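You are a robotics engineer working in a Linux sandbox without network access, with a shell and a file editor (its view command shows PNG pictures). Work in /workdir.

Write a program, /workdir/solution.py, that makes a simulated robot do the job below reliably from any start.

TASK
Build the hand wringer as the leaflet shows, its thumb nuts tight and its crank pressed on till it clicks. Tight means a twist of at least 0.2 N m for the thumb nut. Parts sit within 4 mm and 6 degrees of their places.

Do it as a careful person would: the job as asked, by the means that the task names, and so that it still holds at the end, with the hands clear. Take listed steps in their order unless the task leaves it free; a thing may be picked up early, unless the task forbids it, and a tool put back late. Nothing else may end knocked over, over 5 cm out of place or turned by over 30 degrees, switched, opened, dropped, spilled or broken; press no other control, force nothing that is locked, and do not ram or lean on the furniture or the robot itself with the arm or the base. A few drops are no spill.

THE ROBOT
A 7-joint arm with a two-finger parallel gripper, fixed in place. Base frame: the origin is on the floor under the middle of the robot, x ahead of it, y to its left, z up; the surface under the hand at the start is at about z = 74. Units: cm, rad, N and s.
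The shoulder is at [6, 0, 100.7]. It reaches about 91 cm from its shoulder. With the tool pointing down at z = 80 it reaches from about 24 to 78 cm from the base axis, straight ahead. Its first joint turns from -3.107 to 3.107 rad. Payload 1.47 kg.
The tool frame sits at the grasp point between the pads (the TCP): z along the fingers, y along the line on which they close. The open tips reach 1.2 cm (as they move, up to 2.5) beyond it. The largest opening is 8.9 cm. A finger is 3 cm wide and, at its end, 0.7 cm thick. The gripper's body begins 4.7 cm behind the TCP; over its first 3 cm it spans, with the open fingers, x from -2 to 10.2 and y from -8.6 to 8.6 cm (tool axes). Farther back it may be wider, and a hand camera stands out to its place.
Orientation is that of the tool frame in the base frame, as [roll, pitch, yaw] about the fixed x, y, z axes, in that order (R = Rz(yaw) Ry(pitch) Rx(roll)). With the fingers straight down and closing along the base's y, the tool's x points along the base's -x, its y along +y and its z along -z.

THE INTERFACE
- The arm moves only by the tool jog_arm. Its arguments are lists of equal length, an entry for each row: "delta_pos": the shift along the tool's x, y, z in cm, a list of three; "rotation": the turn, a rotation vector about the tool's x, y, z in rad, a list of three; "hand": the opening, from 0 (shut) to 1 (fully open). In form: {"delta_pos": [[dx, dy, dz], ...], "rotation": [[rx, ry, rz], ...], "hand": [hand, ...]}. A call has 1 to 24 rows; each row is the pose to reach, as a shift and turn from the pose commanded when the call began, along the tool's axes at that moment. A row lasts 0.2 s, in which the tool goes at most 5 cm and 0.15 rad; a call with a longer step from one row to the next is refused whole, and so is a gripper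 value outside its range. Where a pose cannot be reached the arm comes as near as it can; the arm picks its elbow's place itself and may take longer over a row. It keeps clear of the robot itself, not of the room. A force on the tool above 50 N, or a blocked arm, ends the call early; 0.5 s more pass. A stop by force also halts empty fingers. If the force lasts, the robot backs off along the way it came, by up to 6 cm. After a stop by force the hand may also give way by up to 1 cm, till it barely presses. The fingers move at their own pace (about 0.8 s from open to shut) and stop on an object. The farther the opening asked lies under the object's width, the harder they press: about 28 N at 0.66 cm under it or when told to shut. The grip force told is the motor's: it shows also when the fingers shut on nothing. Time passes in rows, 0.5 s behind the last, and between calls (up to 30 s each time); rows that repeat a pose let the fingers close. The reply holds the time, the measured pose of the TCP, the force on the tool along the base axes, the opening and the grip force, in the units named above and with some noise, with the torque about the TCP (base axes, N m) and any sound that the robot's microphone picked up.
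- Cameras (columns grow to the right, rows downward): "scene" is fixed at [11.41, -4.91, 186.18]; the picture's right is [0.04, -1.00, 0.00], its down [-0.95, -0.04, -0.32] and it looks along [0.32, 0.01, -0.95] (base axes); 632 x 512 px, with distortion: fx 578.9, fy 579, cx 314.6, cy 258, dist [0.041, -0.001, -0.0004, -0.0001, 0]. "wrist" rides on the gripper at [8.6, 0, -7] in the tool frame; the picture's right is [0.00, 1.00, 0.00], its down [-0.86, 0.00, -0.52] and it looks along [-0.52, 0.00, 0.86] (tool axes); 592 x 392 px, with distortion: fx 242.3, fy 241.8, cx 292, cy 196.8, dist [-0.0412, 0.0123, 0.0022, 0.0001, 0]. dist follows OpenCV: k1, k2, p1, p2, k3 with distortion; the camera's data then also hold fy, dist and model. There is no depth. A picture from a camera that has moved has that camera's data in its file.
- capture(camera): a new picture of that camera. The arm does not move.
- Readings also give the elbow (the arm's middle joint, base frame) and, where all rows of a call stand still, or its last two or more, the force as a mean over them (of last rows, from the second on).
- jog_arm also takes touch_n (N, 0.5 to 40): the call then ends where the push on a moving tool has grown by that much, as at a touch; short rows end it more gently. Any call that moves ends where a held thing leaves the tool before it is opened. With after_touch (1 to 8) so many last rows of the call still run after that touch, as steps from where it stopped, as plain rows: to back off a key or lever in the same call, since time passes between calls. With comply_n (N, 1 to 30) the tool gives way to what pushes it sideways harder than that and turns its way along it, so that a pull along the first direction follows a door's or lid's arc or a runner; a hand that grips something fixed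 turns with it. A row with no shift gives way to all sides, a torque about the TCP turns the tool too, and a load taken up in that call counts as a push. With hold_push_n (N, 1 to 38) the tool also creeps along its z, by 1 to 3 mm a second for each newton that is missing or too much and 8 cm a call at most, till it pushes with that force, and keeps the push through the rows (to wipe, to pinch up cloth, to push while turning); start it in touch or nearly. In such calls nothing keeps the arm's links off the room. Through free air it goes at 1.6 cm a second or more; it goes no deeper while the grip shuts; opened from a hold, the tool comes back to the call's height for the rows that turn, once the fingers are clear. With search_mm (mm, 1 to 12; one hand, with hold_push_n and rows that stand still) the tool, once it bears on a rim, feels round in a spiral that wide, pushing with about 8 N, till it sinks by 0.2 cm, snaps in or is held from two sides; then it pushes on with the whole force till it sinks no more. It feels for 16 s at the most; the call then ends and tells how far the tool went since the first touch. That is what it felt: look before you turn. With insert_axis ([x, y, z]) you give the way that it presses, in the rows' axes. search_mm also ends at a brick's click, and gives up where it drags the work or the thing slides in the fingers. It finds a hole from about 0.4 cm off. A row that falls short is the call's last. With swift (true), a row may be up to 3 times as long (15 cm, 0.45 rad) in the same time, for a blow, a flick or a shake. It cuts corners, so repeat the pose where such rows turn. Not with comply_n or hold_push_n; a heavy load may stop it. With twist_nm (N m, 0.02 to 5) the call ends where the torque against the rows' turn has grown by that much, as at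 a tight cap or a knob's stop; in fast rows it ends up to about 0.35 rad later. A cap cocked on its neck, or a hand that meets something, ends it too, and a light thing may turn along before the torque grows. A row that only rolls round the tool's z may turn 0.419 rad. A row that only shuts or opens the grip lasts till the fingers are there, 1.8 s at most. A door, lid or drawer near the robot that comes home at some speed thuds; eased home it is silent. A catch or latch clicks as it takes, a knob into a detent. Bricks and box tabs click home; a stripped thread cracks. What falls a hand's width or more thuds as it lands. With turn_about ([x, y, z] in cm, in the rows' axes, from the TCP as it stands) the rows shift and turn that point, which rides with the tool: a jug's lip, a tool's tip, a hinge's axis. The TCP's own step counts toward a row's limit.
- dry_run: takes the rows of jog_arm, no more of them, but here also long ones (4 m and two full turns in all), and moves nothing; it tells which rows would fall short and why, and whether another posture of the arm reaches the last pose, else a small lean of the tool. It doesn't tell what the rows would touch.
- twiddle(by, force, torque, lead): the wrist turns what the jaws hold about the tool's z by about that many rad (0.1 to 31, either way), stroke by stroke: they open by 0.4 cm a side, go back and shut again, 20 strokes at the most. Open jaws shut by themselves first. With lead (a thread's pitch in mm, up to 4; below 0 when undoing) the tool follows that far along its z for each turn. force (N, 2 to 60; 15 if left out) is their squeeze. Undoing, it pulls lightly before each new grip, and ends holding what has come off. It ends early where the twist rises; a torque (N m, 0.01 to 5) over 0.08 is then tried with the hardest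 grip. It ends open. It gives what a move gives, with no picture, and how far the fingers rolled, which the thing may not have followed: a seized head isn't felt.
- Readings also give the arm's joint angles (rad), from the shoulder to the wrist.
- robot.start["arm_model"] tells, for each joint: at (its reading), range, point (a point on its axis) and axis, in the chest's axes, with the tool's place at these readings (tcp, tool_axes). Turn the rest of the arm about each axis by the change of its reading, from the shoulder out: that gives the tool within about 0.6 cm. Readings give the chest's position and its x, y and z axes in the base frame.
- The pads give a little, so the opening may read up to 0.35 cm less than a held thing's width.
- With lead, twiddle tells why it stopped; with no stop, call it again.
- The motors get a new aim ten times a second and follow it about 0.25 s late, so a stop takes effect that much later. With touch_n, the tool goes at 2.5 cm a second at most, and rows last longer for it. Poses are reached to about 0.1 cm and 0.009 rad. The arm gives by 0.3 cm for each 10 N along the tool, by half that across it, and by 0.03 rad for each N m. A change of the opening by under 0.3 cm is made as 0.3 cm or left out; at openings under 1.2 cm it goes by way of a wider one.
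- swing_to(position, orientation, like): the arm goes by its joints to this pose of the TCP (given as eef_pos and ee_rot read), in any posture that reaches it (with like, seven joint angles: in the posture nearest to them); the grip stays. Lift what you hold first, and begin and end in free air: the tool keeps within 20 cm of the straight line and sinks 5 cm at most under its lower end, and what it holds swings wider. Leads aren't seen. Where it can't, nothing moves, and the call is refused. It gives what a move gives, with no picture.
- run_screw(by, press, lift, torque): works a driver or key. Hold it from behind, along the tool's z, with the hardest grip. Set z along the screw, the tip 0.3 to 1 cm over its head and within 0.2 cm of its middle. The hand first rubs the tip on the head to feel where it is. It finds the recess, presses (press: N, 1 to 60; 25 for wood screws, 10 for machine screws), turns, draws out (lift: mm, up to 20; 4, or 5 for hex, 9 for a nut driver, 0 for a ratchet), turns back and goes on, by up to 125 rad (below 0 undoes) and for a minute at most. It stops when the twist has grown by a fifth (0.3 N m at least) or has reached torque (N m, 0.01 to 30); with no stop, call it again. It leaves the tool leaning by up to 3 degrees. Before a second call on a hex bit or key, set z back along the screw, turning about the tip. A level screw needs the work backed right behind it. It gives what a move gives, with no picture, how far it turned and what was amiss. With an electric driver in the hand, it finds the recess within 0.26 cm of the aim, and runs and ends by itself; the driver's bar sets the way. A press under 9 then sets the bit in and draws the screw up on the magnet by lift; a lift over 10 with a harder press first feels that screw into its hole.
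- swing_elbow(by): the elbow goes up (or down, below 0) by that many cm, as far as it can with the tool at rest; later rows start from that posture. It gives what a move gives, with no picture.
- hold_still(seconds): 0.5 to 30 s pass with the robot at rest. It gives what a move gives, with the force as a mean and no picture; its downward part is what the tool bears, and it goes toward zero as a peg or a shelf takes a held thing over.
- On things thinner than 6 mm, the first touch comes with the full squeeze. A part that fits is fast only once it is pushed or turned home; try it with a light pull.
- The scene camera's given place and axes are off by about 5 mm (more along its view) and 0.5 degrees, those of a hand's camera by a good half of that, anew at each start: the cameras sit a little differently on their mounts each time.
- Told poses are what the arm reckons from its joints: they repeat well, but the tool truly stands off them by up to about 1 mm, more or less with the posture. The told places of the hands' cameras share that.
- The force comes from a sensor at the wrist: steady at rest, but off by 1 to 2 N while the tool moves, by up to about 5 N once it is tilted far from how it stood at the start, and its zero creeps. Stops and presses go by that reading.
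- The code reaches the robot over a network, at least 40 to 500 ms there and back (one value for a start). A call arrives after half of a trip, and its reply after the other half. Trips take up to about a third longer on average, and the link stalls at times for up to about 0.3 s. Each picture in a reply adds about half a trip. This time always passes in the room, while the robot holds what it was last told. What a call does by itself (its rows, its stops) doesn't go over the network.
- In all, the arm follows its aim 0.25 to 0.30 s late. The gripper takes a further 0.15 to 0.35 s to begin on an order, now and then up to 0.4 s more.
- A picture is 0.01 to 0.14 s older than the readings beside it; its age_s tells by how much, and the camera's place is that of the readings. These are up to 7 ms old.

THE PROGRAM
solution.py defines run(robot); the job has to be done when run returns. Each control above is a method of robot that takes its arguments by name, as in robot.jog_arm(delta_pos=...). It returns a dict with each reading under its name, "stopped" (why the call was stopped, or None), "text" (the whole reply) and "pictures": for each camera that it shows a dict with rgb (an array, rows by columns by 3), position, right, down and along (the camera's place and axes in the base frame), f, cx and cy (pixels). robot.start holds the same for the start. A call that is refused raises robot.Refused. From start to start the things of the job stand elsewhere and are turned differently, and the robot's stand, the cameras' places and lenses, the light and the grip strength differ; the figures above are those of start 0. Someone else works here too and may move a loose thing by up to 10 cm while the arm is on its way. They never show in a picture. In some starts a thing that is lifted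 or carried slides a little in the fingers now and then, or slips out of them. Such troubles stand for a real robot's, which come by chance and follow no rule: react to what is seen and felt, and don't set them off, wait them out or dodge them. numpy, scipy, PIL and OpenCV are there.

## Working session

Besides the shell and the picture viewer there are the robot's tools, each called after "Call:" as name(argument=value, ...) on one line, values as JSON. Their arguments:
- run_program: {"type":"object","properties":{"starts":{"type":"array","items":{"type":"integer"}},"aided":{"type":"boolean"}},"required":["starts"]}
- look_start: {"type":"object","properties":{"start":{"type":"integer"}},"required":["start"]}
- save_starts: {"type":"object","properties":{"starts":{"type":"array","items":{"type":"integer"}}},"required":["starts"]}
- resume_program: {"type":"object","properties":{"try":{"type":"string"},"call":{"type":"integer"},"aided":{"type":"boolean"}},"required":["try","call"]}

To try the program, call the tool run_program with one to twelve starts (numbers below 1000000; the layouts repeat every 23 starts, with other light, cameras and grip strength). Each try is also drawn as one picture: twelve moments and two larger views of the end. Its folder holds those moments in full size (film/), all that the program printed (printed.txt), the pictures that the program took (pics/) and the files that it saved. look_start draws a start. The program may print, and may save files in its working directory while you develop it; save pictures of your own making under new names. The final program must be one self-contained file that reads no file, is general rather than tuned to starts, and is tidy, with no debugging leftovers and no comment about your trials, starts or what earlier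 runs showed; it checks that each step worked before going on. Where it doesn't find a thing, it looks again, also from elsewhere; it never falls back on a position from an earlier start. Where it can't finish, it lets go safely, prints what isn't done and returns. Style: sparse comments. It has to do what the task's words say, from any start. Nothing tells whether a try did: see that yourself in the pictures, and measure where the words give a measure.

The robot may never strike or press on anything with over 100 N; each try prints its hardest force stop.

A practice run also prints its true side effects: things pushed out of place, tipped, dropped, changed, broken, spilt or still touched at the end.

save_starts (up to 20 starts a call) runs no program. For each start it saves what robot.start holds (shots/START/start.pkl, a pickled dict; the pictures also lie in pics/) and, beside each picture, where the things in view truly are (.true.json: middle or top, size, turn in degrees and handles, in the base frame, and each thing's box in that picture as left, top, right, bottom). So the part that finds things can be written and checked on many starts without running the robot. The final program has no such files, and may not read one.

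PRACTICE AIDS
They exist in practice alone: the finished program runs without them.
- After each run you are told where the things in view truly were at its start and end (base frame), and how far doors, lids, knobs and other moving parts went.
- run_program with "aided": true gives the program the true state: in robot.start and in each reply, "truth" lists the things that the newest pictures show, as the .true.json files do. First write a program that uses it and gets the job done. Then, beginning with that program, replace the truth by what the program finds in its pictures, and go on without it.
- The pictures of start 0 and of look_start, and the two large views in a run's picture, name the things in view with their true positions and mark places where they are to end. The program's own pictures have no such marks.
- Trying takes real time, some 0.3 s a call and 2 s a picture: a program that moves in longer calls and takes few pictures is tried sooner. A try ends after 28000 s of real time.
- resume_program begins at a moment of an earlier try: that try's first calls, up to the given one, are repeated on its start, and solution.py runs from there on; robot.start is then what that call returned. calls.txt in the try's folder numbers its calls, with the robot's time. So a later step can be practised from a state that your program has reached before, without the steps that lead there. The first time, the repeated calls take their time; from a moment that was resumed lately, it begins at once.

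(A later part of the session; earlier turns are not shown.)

```bash
cd /workdir && cat src/l_job.py; cat tmp/wrap.py
```

```text
ENDS, AXLE, PITCH, TIGHT = (-ROD_X, ROD_X), 7.1, 1.25, 0.3
RODS = ((-ROD_X, -ROD_Y), (ROD_X, ROD_Y), (-ROD_X, ROD_Y), (ROD_X, -ROD_Y))
# The leaflet's steps: each part with its seat in the bed's axes.
STEPS = [(kind, pose(place)) for kind, places in (
    (PAN, [(0, 0, BED_TOP)]),
    (PEDESTAL, [(x, 0, BED_TOP) for x in ENDS]),
    (DRIVE, [(0, 0, AXLE)]),
    (WOOD, [(x, 0, AXLE) for x in ENDS]),
    (IDLE, [(0, 0, 11.2)]),
    (PRESSURE, [(x, 0, 11.2) for x in ENDS]),
    (SPRING, [(x, y, 13.0) for x, y in RODS]),
    (BRIDGE, [(0, 0, 15.4)]),
    (NUT, [(x, y, 16.2) for x, y in RODS]),
    (CRANK, [(COLLAR, 0, AXLE)])) for place in places]
NUDGES = 0.12 * np.array([(0, 0), (0, 0), (1, 0), (-1, 0), (0, 1), (0, -1)])


class Job:
    def __init__(self, robot):
        self.robot, self.world = robot, World()
        self.arm = Arm(robot, self.world)
        self.sight = Sight(robot, self.arm, self.world)
        self.planner = Planner(self.arm, self.world)
        self.todo, self.snags, self.origin = list(STEPS), [], None

    @property
    def bed(self):
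        return self.world.of(BED)[0]

    def build(self):
        self.sight.survey()
        self.choose_end()
        while self.todo:
            self.step(*self.todo[0])
            self.todo.pop(0)

    def choose_end(self):
        """Turns the bed's axes so that the crank comes to the end where there is more room for it."""
        wringer = World()
        costs = []
        for T in (self.bed.T, self.bed.T @ pose(R=rz(math.pi))):
            wringer.things = [Thing(BED, T)] + [Thing(kind, T @ seat) for kind, seat in STEPS[:-1]]
            scenery = [t for t in self.world.things if t.kind in SCENERY]
            wringer.things += scenery
            planner = Planner(self.arm, wringer)
            hanging = apply(T @ STEPS[-1][1], CRANK.skin)
            cost = 5.0 * any(t.distance(hanging).min() < 0.3 for t in scenery)
            for crank in self.world.of(CRANK):
                plan = planner.plan(crank, planner.seat_goals(*STEPS[-1]))
                cost += plan[1].cost if plan else 20.0
            costs.append((cost, T))
        self.world.move_bed(min(costs, key=lambda c: c[0])[1])

    def step(self, kind, seat):
        """Brings one part to its seat, starting over after a mishap."""
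        self.snags = []
        for attempts_left in range(7, -1, -1):
            try:
                if self.fetch(kind, seat):
                    return
            except Trouble as trouble:
                self.recover(trouble)
                if not attempts_left:
                    raise
        raise Trouble(f"the {kind.name} cannot be turned the right way")

    def recover(self, trouble):
        arm = self.arm
        try:
            if arm.load:
                self.lay_aside()
        except Lost as lost:
            trouble = lost
        if isinstance(trouble, Lost):
            kind = trouble.thing.kind
            self.world.things.remove(trouble.thing)
            self.world.dropped = True
            arm.line(moved(arm.aim, 4 * UP), rest=8)
            arm.grip(OPEN)
            self.sight.look_around(kind, trouble.thing.middle)
            if len(self.world.of(kind)) < kind.count:
                self.sight.search([kind])

    def find(self, kind):
        """A loose part of this kind, freshly seen from close by."""
        def merit(thing):
            snags = sum(np.linalg.norm(T[:2, 3] - thing.middle[:2]) < 3 for T in self.snags)
            return thing.score + 0.5 * (self.bed.beyond(thing.middle[:2]) < 0) - 0.3 * snags

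        for _ in range(12):
            guess = max((t for t in self.world.loose() if t.kind is kind), key=merit, default=None)
            self.arm.grip(OPEN)
            if guess is None:
                self.sight.search([kind])
                continue
            thing = self.sight.look(guess)
            if thing:
                return thing
            if len(self.world.of(kind)) < kind.count:
                self.sight.look_around(kind, guess.middle)
        raise Trouble(f"the {kind.name} was not found")

    def fetch(self, kind, seat):
        """Takes a part to its seat; False if it had to be set down for a better grip."""
        def untried(grasp):
            return sum(all(np.less(apart(thing.T @ grasp, T), (0.6, 0.2))) for T in self.snags[-2:]) == 0

        thing = self.find(kind)
        plan = self.planner.plan(thing, self.planner.seat_goals(kind, seat),
                                 lambda grasp: untried(grasp) and (kind is not NUT or centred(grasp)))
        if plan:
            self.pick(thing, plan[0])
            self.mount(seat, plan[1])
            return True
        plan = self.planner.plan(thing, self.planner.rest_goals(thing), untried, bound=20.0)
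        if not plan:
            self.snags.append(thing.T)
            raise Trouble(f"the {kind.name} cannot be gripped")
        self.pick(thing, plan[0])
        self.set_down(plan[1])
        return False

    def pick(self, thing, take):
        arm, name = self.arm, thing.kind.name
        T = thing.T @ take.grasp
        top = apply(thing.T, thing.kind.hull)[:, 2].max()
        rise = UP * max(5.0, top + 2.5 - apply(T, (0, 0, tip(take.width)))[2])
        arm.grip(take.opening)
        arm.travel(moved(T, rise))
        if not self.sight.confirm(thing):
            raise Trouble(f"the {name} has been moved")
        T = thing.T @ take.grasp
        if arm.line(moved(T, 0.6 * UP), step=1.0, touch_n=5):
            arm.line(T, step=0.2, rest=1, touch_n=5)
        if arm.T[2, 3] < T[2, 3] + 0.25:
            arm.grip(0)
        if arm.opening or abs(arm.width - take.width) > 0.35:
            self.snags.append(T)
            arm.grip(take.opening)
            arm.line(moved(T, rise))
            raise Trouble(f"the {name} was not gripped")
        off = inv(T) @ arm.T
        arm.load, arm.grasp = thing, take.grasp @ pose(off[:3, 3] * [1, 0, 1], ry(rotvec(off[:3, :3])[1]))
        self.origin = thing.T
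        self.sight.memorise()
        arm.line(moved(arm.aim, rise), step=1.5)

    def set_down(self, put):
        arm = self.arm
        arm.travel(moved(put.goal @ arm.grasp, 4 * UP))
        self.sight.check_load(self.sight.snap())
        T = put.goal @ arm.grasp
        arm.line(moved(T, 4 * UP))
        if arm.line(moved(T, UP), step=0.5, touch_n=4):
            arm.line(moved(T, UP * (put.drop - 0.1)), step=0.15, touch_n=4)
        arm.release(put.opening)
        arm.line(moved(arm.aim, 6 * UP))

    def lay_aside(self):
        """Puts the held part down in the open; a long one goes back where it came from."""
        arm = self.arm
        goals = self.planner.rest_goals(arm.load)
        if arm.load.kind.radius > 8:
            goals.append((-2.0, self.origin, (0, 0.4), 4.0))
        put = self.planner.put(arm.load, arm.grasp, arm.width, goals)
        if not put:
            raise Trouble(f"there is no place to put the {arm.load.kind.name} down")
        self.set_down(put)

    def line_up(self, seat, put, offset):
        """Measures the held part and the bed from `offset` off the seat; gives the way to put it there."""
        arm, load, searched = self.arm, self.arm.load, False
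        for _ in range(4):
            arm.travel(moved(put.goal @ arm.grasp, self.bed.T[:3, :3] @ offset))
            local = inv(self.bed.T) @ put.goal
            view = self.sight.snap()
            known = self.sight.check_load(view)
            if not self.sight.track_bed([view]) and not searched:
                self.sight.find_bed()
                searched = True
            goals = self.planner.seat_goals(load.kind, seat)
            same = min(goals, key=lambda goal: apart(goal[1], self.bed.T @ local)[1])
            put = (self.planner.put(load, arm.grasp, arm.width, [same])
                   or self.planner.put(load, arm.grasp, arm.width, goals))
            if not known or not put or (load.kind is NUT and not centred(arm.grasp, 0.45)):
                raise Trouble(f"the {load.kind.name} has slid in the fingers")
            far, angle = apart(moved(put.goal @ arm.grasp, self.bed.T[:3, :3] @ offset), arm.T)
            if far < 0.5 and angle < 0.05:
                return put
        raise Trouble(f"the {load.kind.name} cannot be lined up")

    def mount(self, seat, put):
        """Fits the held part at its seat, aiming a little differently after each miss."""
        arm, thing = self.arm, self.arm.load
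        kind, rise = thing.kind, rise_for(thing.kind, seat)
        offset, across = (np.array([2.5, 0, 0]), [1, 2]) if kind is CRANK else (rise * UP, [0, 1])
        fit = {CRANK: self.press_on, NUT: self.start_thread}.get(kind, self.lower)
        for shift in NUDGES:
            put = self.line_up(seat, put, offset)
            T = moved(put.goal @ arm.grasp, self.bed.T[:3, across] @ shift)
            if fit(T, seat, put.drop) and self.finish(seat, put):
                return
            back = self.bed.T[:3, :3] @ offset
            arm.line(moved(arm.aim, back * (1 - (arm.aim - T)[:3, 3] @ back / (back @ back))), step=1.0)
        raise Trouble(f"the {kind.name} does not go on")

    def finish(self, seat, put):
        """Lets the fitted part go and checks it; if it sits badly, takes it up again and gives False."""
        arm, thing = self.arm, self.arm.load
        kind, again = thing.kind, Take(0.0, arm.grasp, arm.width, put.opening)
        arm.release(put.opening)
        if kind is NUT:
            self.tighten(thing, put.goal, again.grasp)
        thing.seat = seat if kind is CRANK else inv(self.bed.T) @ put.goal
        thing.T = self.bed.T @ thing.seat
        arm.line(moved(arm.aim, UP * max(6.0, rise_for(kind, seat))), step=2.0)
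        seen = self.sight.check_seat(thing)
        if kind is CRANK or (seen and (kind is NUT or fits(seen.T, thing.T))):
            return True
        thing.seat = None
        if not seen:
            raise Lost(thing)
        thing.T = seen.T
        self.pick(thing, again)
        return False

    def lower(self, T, seat, drop):
        """Lowers the held part to `drop` over the tool pose T, following where it is pushed aside."""
        arm, kind, meet = self.arm, self.arm.load.kind, ROD_TOP - seat[2, 3]
        # Blocks that come down on a roller's shaft keep outward, off its shoulder.
        outward = 0.1 * np.sign(seat[0, 3]) * self.bed.T[:3, 0] * (kind in (WOOD, PRESSURE))
        legs, push = [(1.0, 1.0, outward), (-0.3, 0.12, outward)], 6
        if kind in THREADED:
            legs, push = [(meet + 0.4, 0.3, 0), (meet - 0.7, 0.12, 0)] + legs, 9
        for _ in range(3):
            for height, step, aside in legs:
                goal = moved(T, UP * max(height, drop or height) + aside)
                if (arm.aim - goal)[2, 3] > 0.05 and not arm.line(goal, step=step, rest=1, touch_n=push):
                    break
            left, pushed = (arm.T - T)[2, 3], (arm.T - arm.aim)[:3, 3] * [1, 1, 0]
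            if left < drop + 0.3 or np.linalg.norm(pushed) < 0.08:
                break
            T = moved(T, pushed)
            arm.line(moved(arm.aim, pushed + 0.2 * UP))
        return left < drop + 0.3

    def start_thread(self, T, seat, _):
        """Sets the held nut on its rod's tip and gives it a quarter turn; False if it does not get there."""
        arm, meet = self.arm, ROD_TOP - seat[2, 3]
        axis = pose((T @ inv(arm.grasp))[:3, 3])
        if not arm.line(moved(T, UP * (meet + 0.4)), rest=2, touch_n=5):
            return False
        if arm.line(moved(T, UP * (meet - 0.6)), step=0.06, touch_n=3):
            return False
        arm.rows([axis @ pose(-UP * 0.1 * PITCH * a / (2 * math.pi), rz(-a)) @ inv(axis) @ arm.aim
                  for a in np.arange(0.1, 1.55, 0.1)])
        arm.line(moved(arm.aim, -0.2 * UP), step=0.05, touch_n=3)
        return True

    def tighten(self, nut, goal, grasp):
        """Turns a started nut down to its seat until the twist has risen to TIGHT."""
        arm, home = self.arm, goal @ grasp
        arm.line(pose([*goal[:2, 3], arm.aim[2, 3]], downward(heading(-home[:3, 0]))))
        for _ in range(5):
            arm.twiddle(31, torque=TIGHT, lead=PITCH)
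            left = (arm.T - home)[2, 3]
            if "rose to the torque" in arm.stopped and left < 0.55:
                return
            if left < -0.7:
                break
        raise Lost(nut)

    def press_on(self, T, *_):
        """Pushes the held crank onto the stub; True at the click."""
        arm, out = self.arm, self.bed.T[:3, 0]
        arm.line(moved(T, 1.8 * out), rest=2)
        idle = arm.force @ out
        for left in np.arange(1.6, -1.3, -0.2):
            arm.line(moved(T, left * out), rest=3)
            if "snap" in arm.heard or "click" in arm.heard:
                arm.line(moved(arm.T, 0.03 * out))
                return True
            if arm.force @ out - idle > (8 if left > 0.7 else 30):
                break
        return False

    def leave(self):
        """Lets go of whatever is still held and lifts the hand clear."""
        arm = self.arm
        with contextlib.suppress(Trouble):
            if arm.load:
                self.lay_aside()
        with contextlib.suppress(Trouble):
            if arm.load:
                arm.line(moved(arm.aim, UP * (TABLE - arm.aim[2, 3])), step=0.5, touch_n=4)
        arm.release(max(arm.opening, arm.width + 1.4 * (arm.opening == 0)))
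        G, _ = arm.gate(arm.aim, TABLE + ROD_TOP + 12)
        arm.line(moved(arm.aim, 8 * UP) if G is None else G)


def run(robot):
    job = Job(robot)
    try:
        job.build()
    except (Trouble, robot.Refused) as why:
        print(f"Not done ({why}): " + ", ".join(kind.name for kind, _ in job.todo))
    job.leave()


import pickle, time, sys, traceback
np.set_printoptions(precision=2, suppress=True, linewidth=200)
_LOG = open('log.txt', 'w'); _S = dict(depth=0, job=None, pics=0, truth=[], calls=0); _SNAPS = []
_NAMES = {'wringer bed': BED, 'drip pan': PAN, 'pedestal block': PEDESTAL, 'wooden block': WOOD, 'pressure block': PRESSURE, 'drive roller': DRIVE, 'idle roller': IDLE, 'wringer bridge': BRIDGE, 'pressure spring': SPRING, 'thumb nut': NUT}
def L(*a): print(' ' * _S['depth'] + ' '.join(str(x) for x in a), file=_LOG, flush=True)
def _short(s): return (s or '').replace('the force on the tool changed by as much as was asked', 'TOUCH').replace('stopped in row', 'row')[:170]
def _tilt(T): return math.degrees(math.acos(np.clip(T[2, 2], -1, 1)))
def _terr(t):
    c = [(np.linalg.norm(np.array(s['centre']) - t.middle), s) for s in _S['truth'] if _NAMES.get(s['name']) is t.kind or (t.kind is CRANK and 'crank' in s['name'])]
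    if not c: return ''
    d, s = min(c, key=lambda x: x[0])
    return 'terr %s tilt %.1f' % (t.middle - np.array(s['centre']), s['tilt'])
def _d(t): return '%s %s yaw %.1f tilt %.1f s%.2f %s' % (t.kind.name, t.middle, math.degrees(heading(t.T[:3, 0])), _tilt(t.T), t.score, _terr(t))
class _Rec:
    def __init__(s, r): s.r = r; s.start = r.start; s.Refused = r.Refused
    def __getattr__(s, n):
        def f(**k):
            _S['calls'] += 1
            r = getattr(s.r, n)(**k)
            if n == 'capture':
                _S['truth'] = r.get('truth', []); _S['pics'] += 1; _S['pic'] = {a: b for a, b in r['pictures'][k['camera']].items() if a != 'rgb'}
            else:
                o = {a: b for a, b in k.items() if a not in ('delta_pos', 'rotation', 'hand', 'position', 'orientation', 'like')}
                L('.%d' % _S['calls'], n[:5], len(k.get('hand', '')) or '', np.array(k['delta_pos'][-1]) if 'delta_pos' in k else '', o or '', 't%.0f' % r['time'], r['eef_pos'], 'F', r.get('mean force', r['ft_force']), r['moment'], 'w', r['grip_width'], r.get('heard', ''), _short(r['stopped']), *[(a, r[a]) for a in ('fingers rolled', 'strokes') if a in r])
            return r
        return f
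def _hook(cls, name, pre=None, post=None):
    f = getattr(cls, name)
    def g(self, *a, **k):
        t0 = time.process_time(); m = pre(self, *a, **k) if pre else None; _S['depth'] += 1
        try: r = f(self, *a, **k)
        except Trouble as e:
            _S['depth'] -= 1
            if not getattr(e, 'told', 0): L('!!', name, type(e).__name__, e); e.told = 1
            raise
        _S['depth'] -= 1
        if post: L(name, post(self, r, m, *a, **k), 'cpu%.0f' % (time.process_time() - t0))
        return r
    setattr(cls, name, g)
def _state(job):
    w, a, s = job.world, job.arm, job.sight
    return dict(things=[(t.kind.name, t.T, t.score, t.seat, t is a.load) for t in w.things], dropped=w.dropped, mount=s.mount.copy(), tone=s.tone, shift=s.shift, width=a.width, grasp=a.grasp, reply={k: v for k, v in a.reply.items() if k != 'pictures'}, todo=len(job.todo), call=_S['calls'])
def _snap(self, r, m):
    _SNAPS.append(dict(_state(_S['job']), n=_S['pics'], pic=_S['pic'], truth=_S['truth'], by=sys._getframe(2).f_code.co_name)); return '#%d' % _S['pics']
_hook(Sight, 'snap', None, _snap)
_hook(Sight, 'survey', None, lambda s, r, m: 'mount %s %s\n' % (s.mount[:3, 3], np.degrees(rotvec(s.mount[:3, :3]))) + '\n'.join('   ' + _d(t) for t in s.world.things))
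_hook(Sight, 'look', lambda s, t: L('look at', _d(t)), lambda s, r, m, t: r and _d(r))
for _n in ('search', 'look_around', 'find_bed'): _hook(Sight, _n, lambda s, *a, _n=_n: L('>', _n, a[:1] and getattr(a[0], 'name', '')), lambda s, r, m, *a: [(t.kind.name[:4], t.middle.round(1).tolist(), round(t.score, 2)) for t in s.world.loose() if a and (t.kind is a[0] or (isinstance(a[0], list) and t.kind in a[0]))])
_judge = judge
def judge(thing, views, others):
    r = _judge(thing, views, others); _S['judged'] = (thing, r); return r
def _last(T):
    g, ok = _S['judged']; return 'seen %s s%.2f d%s a%s' % (ok, g.score, apply(g.T, g.kind.middle) - apply(T, g.kind.middle), np.degrees(rotvec(g.T[:3, :3] @ T[:3, :3].T)))
_hook(Sight, 'confirm', lambda s, t: t.T, lambda s, r, m, t: '%s %s %s' % (r, _last(m), _terr(t)))
_hook(Sight, 'check_seat', lambda s, t: t.T, lambda s, r, m, t: '%s %s %s' % (bool(r and fits(r.T, t.T)), _last(t.T), _terr(t)))
_hook(Sight, 'track_bed', lambda s, v: s.world.of(BED)[0].T, lambda s, r, m, v: '%s %s' % (r, _last(m)))
_hook(Sight, 'check_load', lambda s, v: s.arm.grasp, lambda s, r, m, v: '%s s%.2f d%s a%s %s' % (r, s.arm.load.score, apply(inv(s.arm.grasp), s.arm.load.kind.middle) - apply(inv(m), s.arm.load.kind.middle), np.degrees(rotvec(s.arm.grasp[:3, :3].T @ m[:3, :3])), _terr(s.arm.load)))
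_hook(Sight, 'memorise', lambda s: s.arm.grasp, lambda s, r, m: 'd%s a%s %s' % (apply(inv(s.arm.grasp), s.arm.load.kind.middle) - apply(inv(m), s.arm.load.kind.middle), np.degrees(rotvec(s.arm.grasp[:3, :3].T @ m[:3, :3])), _terr(s.arm.load)))
def _plan(s, p, m, t, *a, **k):
    if not p: return 'NONE'
    take, put = p; ln = lambda T: math.degrees(math.acos(np.clip(-T[2, 2], -1, 1))) * np.sign(-T[2, 0] + 1e-9)
    return '%.1f+%.1f w%.1f/%.1f/%.1f l%.0f/%.0f p%s drop %.1f' % (take.cost, put.cost, take.width, take.opening, put.opening, ln(t.T @ take.grasp), ln(put.goal @ take.grasp), apply(take.grasp, (0, 0, tip(take.width))).round(1), put.drop)
_hook(Planner, 'plan', None, _plan)
_hook(Job, 'step', lambda s, k, seat: L('STEP', k.name, seat[:3, 3], 'call', _S['calls']), lambda s, r, m, k, seat: 'done')
for _n in ('pick', 'set_down', 'mount', 'recover', 'lay_aside'): _hook(Job, _n, lambda s, *a, _n=_n: L('>', _n))
for _n in ('lower', 'start_thread', 'press_on'): _hook(Job, _n, lambda s, T, *a: L('> to', T[:3, 3]), lambda s, r, m, T, *a: '%s left %s' % (r, (s.arm.T - T)[:3, 3]))
_hook(Job, 'tighten', None, lambda s, r, m, n, g, gr: 'left %s' % ((s.arm.T - g @ gr)[:3, 3]))
_init = Job.__init__
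def _init2(self, robot): _init(self, robot); _S['job'] = self
Job.__init__ = _init2
_run = run
def run(robot):
    t0 = time.time()
    try: _run(_Rec(robot))
    except Exception: L(traceback.format_exc()); print(traceback.format_exc()[-500:])
    st = {k: v for k, v in robot.start.items() if k != 'pictures'}
    pickle.dump(dict(snaps=_SNAPS, start=st, end=_state(_S['job'])), open('data.pkl', 'wb'))
    L('END real %.0f cpu %.0f' % (time.time() - t0, time.process_time()))
```

```bash
cd /workdir && cat tmp/t33.py; echo -----; cat tmp/t32.py; echo ----; cat tmp/rp.py; echo ----; cat tmp/sm.sh tmp/lg.sh tmp/ed.py tmp/t14.py
```

```text
__name__='x'
exec(open('/workdir/tmp/t14.py').read())
def new(kinds,full,T,view):
    (x, y, z), none = view.tool[:3, :3].T, np.zeros(3); lk=kinds[0]
    pad=apply(view.tool,(0,0,1.5)); start=Thing(lk,T); pivot=np.r_[np.cross(y,start.middle-pad),y]; fall=np.r_[-unit(UP-y*y[2]),none]
    X,Z=np.r_[x,none],np.r_[z,none]; a=min(0.4, 1.5 / lk.radius)
    tries=[[],[lattice((pivot,a,41),(fall,.15,5))],[lattice((fall,1.0,41),(pivot,a/3,13))],[lattice((X,.4,11),(Z,.4,11),(pivot,a/2,15))],[lattice((X,1,17),(Z,1,17),(pivot,a,13))]]
    out=[]
    for i,t in enumerate(tries):
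        g=Thing(lk,T)
        for m in t:
            leap(g,[view],[],m,34,1.0); leap(g,[view],[],lattice((X,.2,13),(Z,.2,13),(pivot,a/4,13)),8,.75)
        refine(g, [view], [], slackness(view.tool, 0.1, 0.2, 0.03), (3, 2, 1.5, 1.5))
        g.parts=[edges_met(view,Thing(k,g.T))/(f+3) for k,f in zip(kinds,full)]
        g.score=g.parts[0]*.7+g.parts[1]*.3
        d,an=np.linalg.norm(apply(g.T@inv(T),pad)-pad),apart(g.T,T)[1]
        g.merit=g.score-.08*d-.6*an-(0.05 if i else 0); g.i=i; out.append(g)
    return max(out,key=lambda g:g.merit),out
if __name__!='y':
 for n in sys.argv[1:]:
    seen=set()
    for ref,s,name in pairs(n):
        k=KN[name]; v0,v1=view_at(n,ref['n']),view_at(n,s['n']); j=state(n,ref['n'])
        t=Thing(k,v0.tool@inv(ref['grasp'])); others=[o for o in j.world.things if o is not j.arm.load]
        refine(t, [v0], [], slackness(v0.tool, 0.06, 0.06, 0.02), (3, 2, 1.5)); grasp=inv(t.T)@v0.tool
        m0=t.middle; T1=v1.tool@inv(grasp); m1=apply(T1,k.middle); t0=tru(ref,name,m0); t1=tru(s,name,m1); R=v1.tool[:3,:3]
        d=R.T@(np.array(t1['centre'])-apply(v1.tool@inv(v0.tool),t0['centre'])) if t0 and t1 else np.full(3,np.nan)
        key=(ref['n'],np.linalg.norm(d)>.17)
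        if key in seen: continue
        seen.add(key)
        kinds=[likeness(v0,t,others),k]; full=[edges_met(v0,Thing(x,t.T)) for x in kinds]
        b,al=new(kinds,full,T1,v1); a=al[0]
        mv=lambda g:(R.T@(g.middle-m1))[[0,2]]
        f=lambda g:'%s %s %5.1f t%.0f'%(np.array(g.parts),mv(g),np.degrees(R[:,1]@rotvec(g.T[:3,:3]@T1[:3,:3].T)),tilt(g))
        bad=np.linalg.norm(mv(a)-mv(b))>.1 or apart(a.T,b.T)[1]>.03 or np.linalg.norm(mv(b)-d[[0,2]])>.25 or b.score<.5
        print('BAD' if bad else 'ok ',n[-3:],s['n'],name[:6].ljust(6),'%.0f'%full[0],d[[0,2]],t1 and t1['tilt'],'|',f(a),'|',f(b) if b.i else '',b.i)
-----
__name__='x'
exec(open('/workdir/tmp/t14.py').read())
def leanings(thing):
    kind=thing.kind; X=apply(thing.T,kind.hull); low=X[:,2].min()
    ways=[a for a in thing.T[:3,:3].T if abs(a[2])<0.5]
    for axis,angle in itertools.product(ways,(0.12,-0.12,0.28,-0.28)):
        R=turn(axis*angle)@thing.T[:3,:3]
        for level in (TABLE,TABLE+BOARD):
            if level<low+0.5: yield Thing(kind,kind.resting(R,thing.middle,level))
def looks(n):
    S=data(n)['snaps']
    for i,s in enumerate(S):
        if s['by']=='confirm' and S[i-1]['by']=='visit' and S[i-2]['by']=='visit':
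            j=state(n,s['n']); P=apply(j.arm.T,(0,0,7))
            t=min(j.world.loose(),key=lambda t:np.linalg.norm((t.middle-P)[:2])+9*(t.kind is not STEPS[len(STEPS)-s['todo']][0]))
            yield j,t,[view_at(n,S[k]['n']) for k in (i-2,i-1)],s
if sys.argv[1]!='-':
 for n in sys.argv[1:]:
  for j,t,views,s in looks(n):
    tr=tru(s,t.kind.name,t.middle) or tru(snap_of(n,s['n']-1),t.kind.name,t.middle)
    others=[o for o in j.world.things if o is not t]; judge(t,views,others); t0=time.time(); res=[]
    for g in leanings(t):
        refine(g,views,others,firmness(1.0,0.3,0.5,0.2),(7,5,4,3,2,1.5))
        if judge(g,views,others): res.append(g)
    if not res: continue
    b=max(res,key=lambda g:g.score); d=apart(b.T,t.T)
    tt=tr and min(tr['tilt'],abs(90-tr['tilt']),180-tr['tilt'])
    if b.score>t.score+.02 and d[1]>.03 or (tt or 0)>1:
        print(n[-3:],s['n'],t.kind.name[:8],'true',tr and tr['tilt'],'was %.1f s%.2f'%(tilt(t),t.score),tr and t.middle-tr['centre'],'best %.1f s%.2f'%(tilt(b),b.score),tr and b.middle-tr['centre'],'propped',World.propped(b,others),'%.1fs'%(time.time()-t0))
----
exec(open('/workdir/tmp/dev.py').read())
class Fake:
    class Refused(Exception): pass
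def rdir(n): return os.path.dirname(sorted(glob.glob('/workdir/runs/*_start%d/data.pkl'%n))[-1]) if isinstance(n,int) else '/workdir/runs/'+n
_D={}
def data(n):
    if n not in _D: _D[n]=pickle.load(open(rdir(n)+'/data.pkl','rb'))
    return _D[n]
def pics(n): return sorted(glob.glob(rdir(n)+'/pics/*.png'),key=lambda f:(int(os.path.basename(f).split('_')[0]),f))
def snap_of(n,k): return [s for s in data(n)['snaps'] if s['n']==k][0]
def view_at(n,k,mount=None,tone=None):
    s=snap_of(n,k); e=data(n)['end']
    v=View(dict(s['pic'],rgb=cv2.imread(pics(n)[k+1])[:,:,::-1]),e['mount'].copy() if mount is None else mount,s['shift'])
    v.hide_hand(s['width']); v.colours=colour_maps(v.rgb,e['tone']); return v
def state(n,k):
    s=snap_of(n,k) if k else data(n)['end']; r=Fake(); r.start=dict(data(n)['start']); r.start.update(s['reply'])
    r.start['pictures']={c:json.load(open('%s/pics/000_%s.json'%(rdir(n),c))) for c in ('wrist','scene')}
    job=Job(r); w,a,g=job.world,job.arm,job.sight; w.dropped=s['dropped']
    for name,T,score,seat,held in s['things']:
        t=Thing(KN[name],T); t.score,t.seat=score,seat; w.things.append(t)
        if held: a.load,a.grasp=t,s['grasp']
    g.mount,g.tone,g.shift=s['mount'].copy(),s['tone'],s['shift']; job.todo=STEPS[len(STEPS)-s['todo']:]
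    return job
def show(items,out='/workdir/tmp/o.png',sc=1,cols=2,lines=True):
    ims=[]
    for n,k in items:
        j=state(n,k); im=draw(view_at(n,k),j.world.things if lines else [],sc); cv2.putText(im,'%s #%d'%(n,k),(4,14),0,.5,(0,255,255),1); ims.append(im)
    grid(ims,out,cols)
def grid(ims,out='/workdir/tmp/o.png',cols=2):
    while len(ims)%cols: ims.append(0*ims[0])
    cv2.imwrite(out,np.vstack([np.hstack(ims[i:i+cols]) for i in range(0,len(ims),cols)]))
def big(v,things,t,sc=3,size=(200,130)):
    im=cv2.resize(v.rgb[:,:,::-1].astype(np.uint8),None,fx=sc,fy=sc,interpolation=cv2.INTER_CUBIC)
    for x in ([t] if t else []):
        p,_=x.kind.edges(apply(inv(x.T),v.eye)); X=apply(x.T,p); ok=(apply(inv(v.T),X)[:,2]>2)&v.inside(v.project(X))
        for o in things: ok&=o.entry(X,v.eye-X,-.06)>1
        for u in v.project(X[ok]): cv2.circle(im,tuple(int(c) for c in (u+.5)*sc-.5),1,(255,255,0),-1)
    c=(v.project(t.middle) if t else np.array([296,200]))*sc
    return cv2.getRectSubPix(im,(size[0]*sc,size[1]*sc),tuple(map(float,c)))
----
# compact summary of the newest runs of the given starts
for n in "$@"; do f=$(ls /workdir/runs/*_start$n/log.txt | tail -1); echo "== $n (layout $((n%23)))  $(tail -1 $f)  $(grep -c '^step done' $f) steps"
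awk '/^STEP/{s=$2" "$3" @"$NF; p=0} /!!|lower False|start_thread False|press_on False|check_seat False|check_load False|confirm False|> search|> look_around|> set_down|look None|Traceback|Error|thud/{ if(!p){print " "s; p=1}; sub(/ cpu[0-9]+$/,""); gsub(/  +/," "); print "   " substr($0,1,140)}' $f; done
# lg.sh start from_call to_call
f=$(ls /workdir/runs/*_start$1/log.txt | tail -1)
awk -v a=$2 -v b=$3 '{ if (match($0,/^ *\.[0-9]+ /)) { s=$1; sub(/\./,"",s); c=s+0 } if (c>=a && c<=b) print }' $f | sed "s/ cpu[0-9]*\$//; s/seen True //; s/ tilt 0.0\$//; s/  */ /g; s/jog_a/j/; s/{'touch_n': \([0-9]*\)}/T\1/; s/, / /g; s/'//g" | cut -c1-${4:-190}
def sub(p,a,b,n=1):
    p='/workdir/'+p; s=open(p).read(); assert a in s,(p,a); open(p,'w').write(s.replace(a,b) if n==0 else s.replace(a,b,n))
def between(p,a,b,new):
    p='/workdir/'+p; s=open(p).read(); i=s.index(a); j=s.index(b,i+1) if b else len(s); open(p,'w').write(s[:i]+new+s[j:])
exec(open('/workdir/tmp/rp.py').read())
def tru(s,name,mid):
    c=[(np.linalg.norm(np.array(t['centre'])-mid),t) for t in s['truth'] if NAMES.get(t['name']) is KN[name]]
    c=min(c,key=lambda x:x[0]) if c else (9,None)
    return c[1] if c[0]<2 else None
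def pairs(n):
    ref=None
    for s in data(n)['snaps']:
        held=[t for t in s['things'] if t[4]]
        if s['by']=='memorise': ref=s
        elif held and ref: yield ref,s,held[0][0]
if __name__=='__main__':
  for n in sys.argv[1:]:
    last=None
    for ref,s,name in pairs(n):
        k=KN[name]; T0=T_of(ref['reply']); T1=T_of(s['reply'])
        m0=apply(T0@inv(ref['grasp']),k.middle); t0=tru(ref,name,m0); t1=tru(s,name,apply(T1@inv(ref['grasp']),k.middle))
        if not t0 or not t1: continue
        d=np.array(t1['centre'])-apply(T1@inv(T0),t0['centre'])
        if last is None or last[0] is not ref: print(n[-3:],ref['n'],name[:9],'grasp err(tool)',T0[:3,:3].T@(m0-t0['centre']),'tilt',t0['tilt'],end=' '); last=(ref,np.zeros(3)); new=1
        else: new=0
        if np.linalg.norm(d-last[1])>.17: print('   #%d slide world'%s['n'],d,'tool',T1[:3,:3].T@d,'tilt',t1['tilt']); last=(ref,d)
        elif new: print()
```

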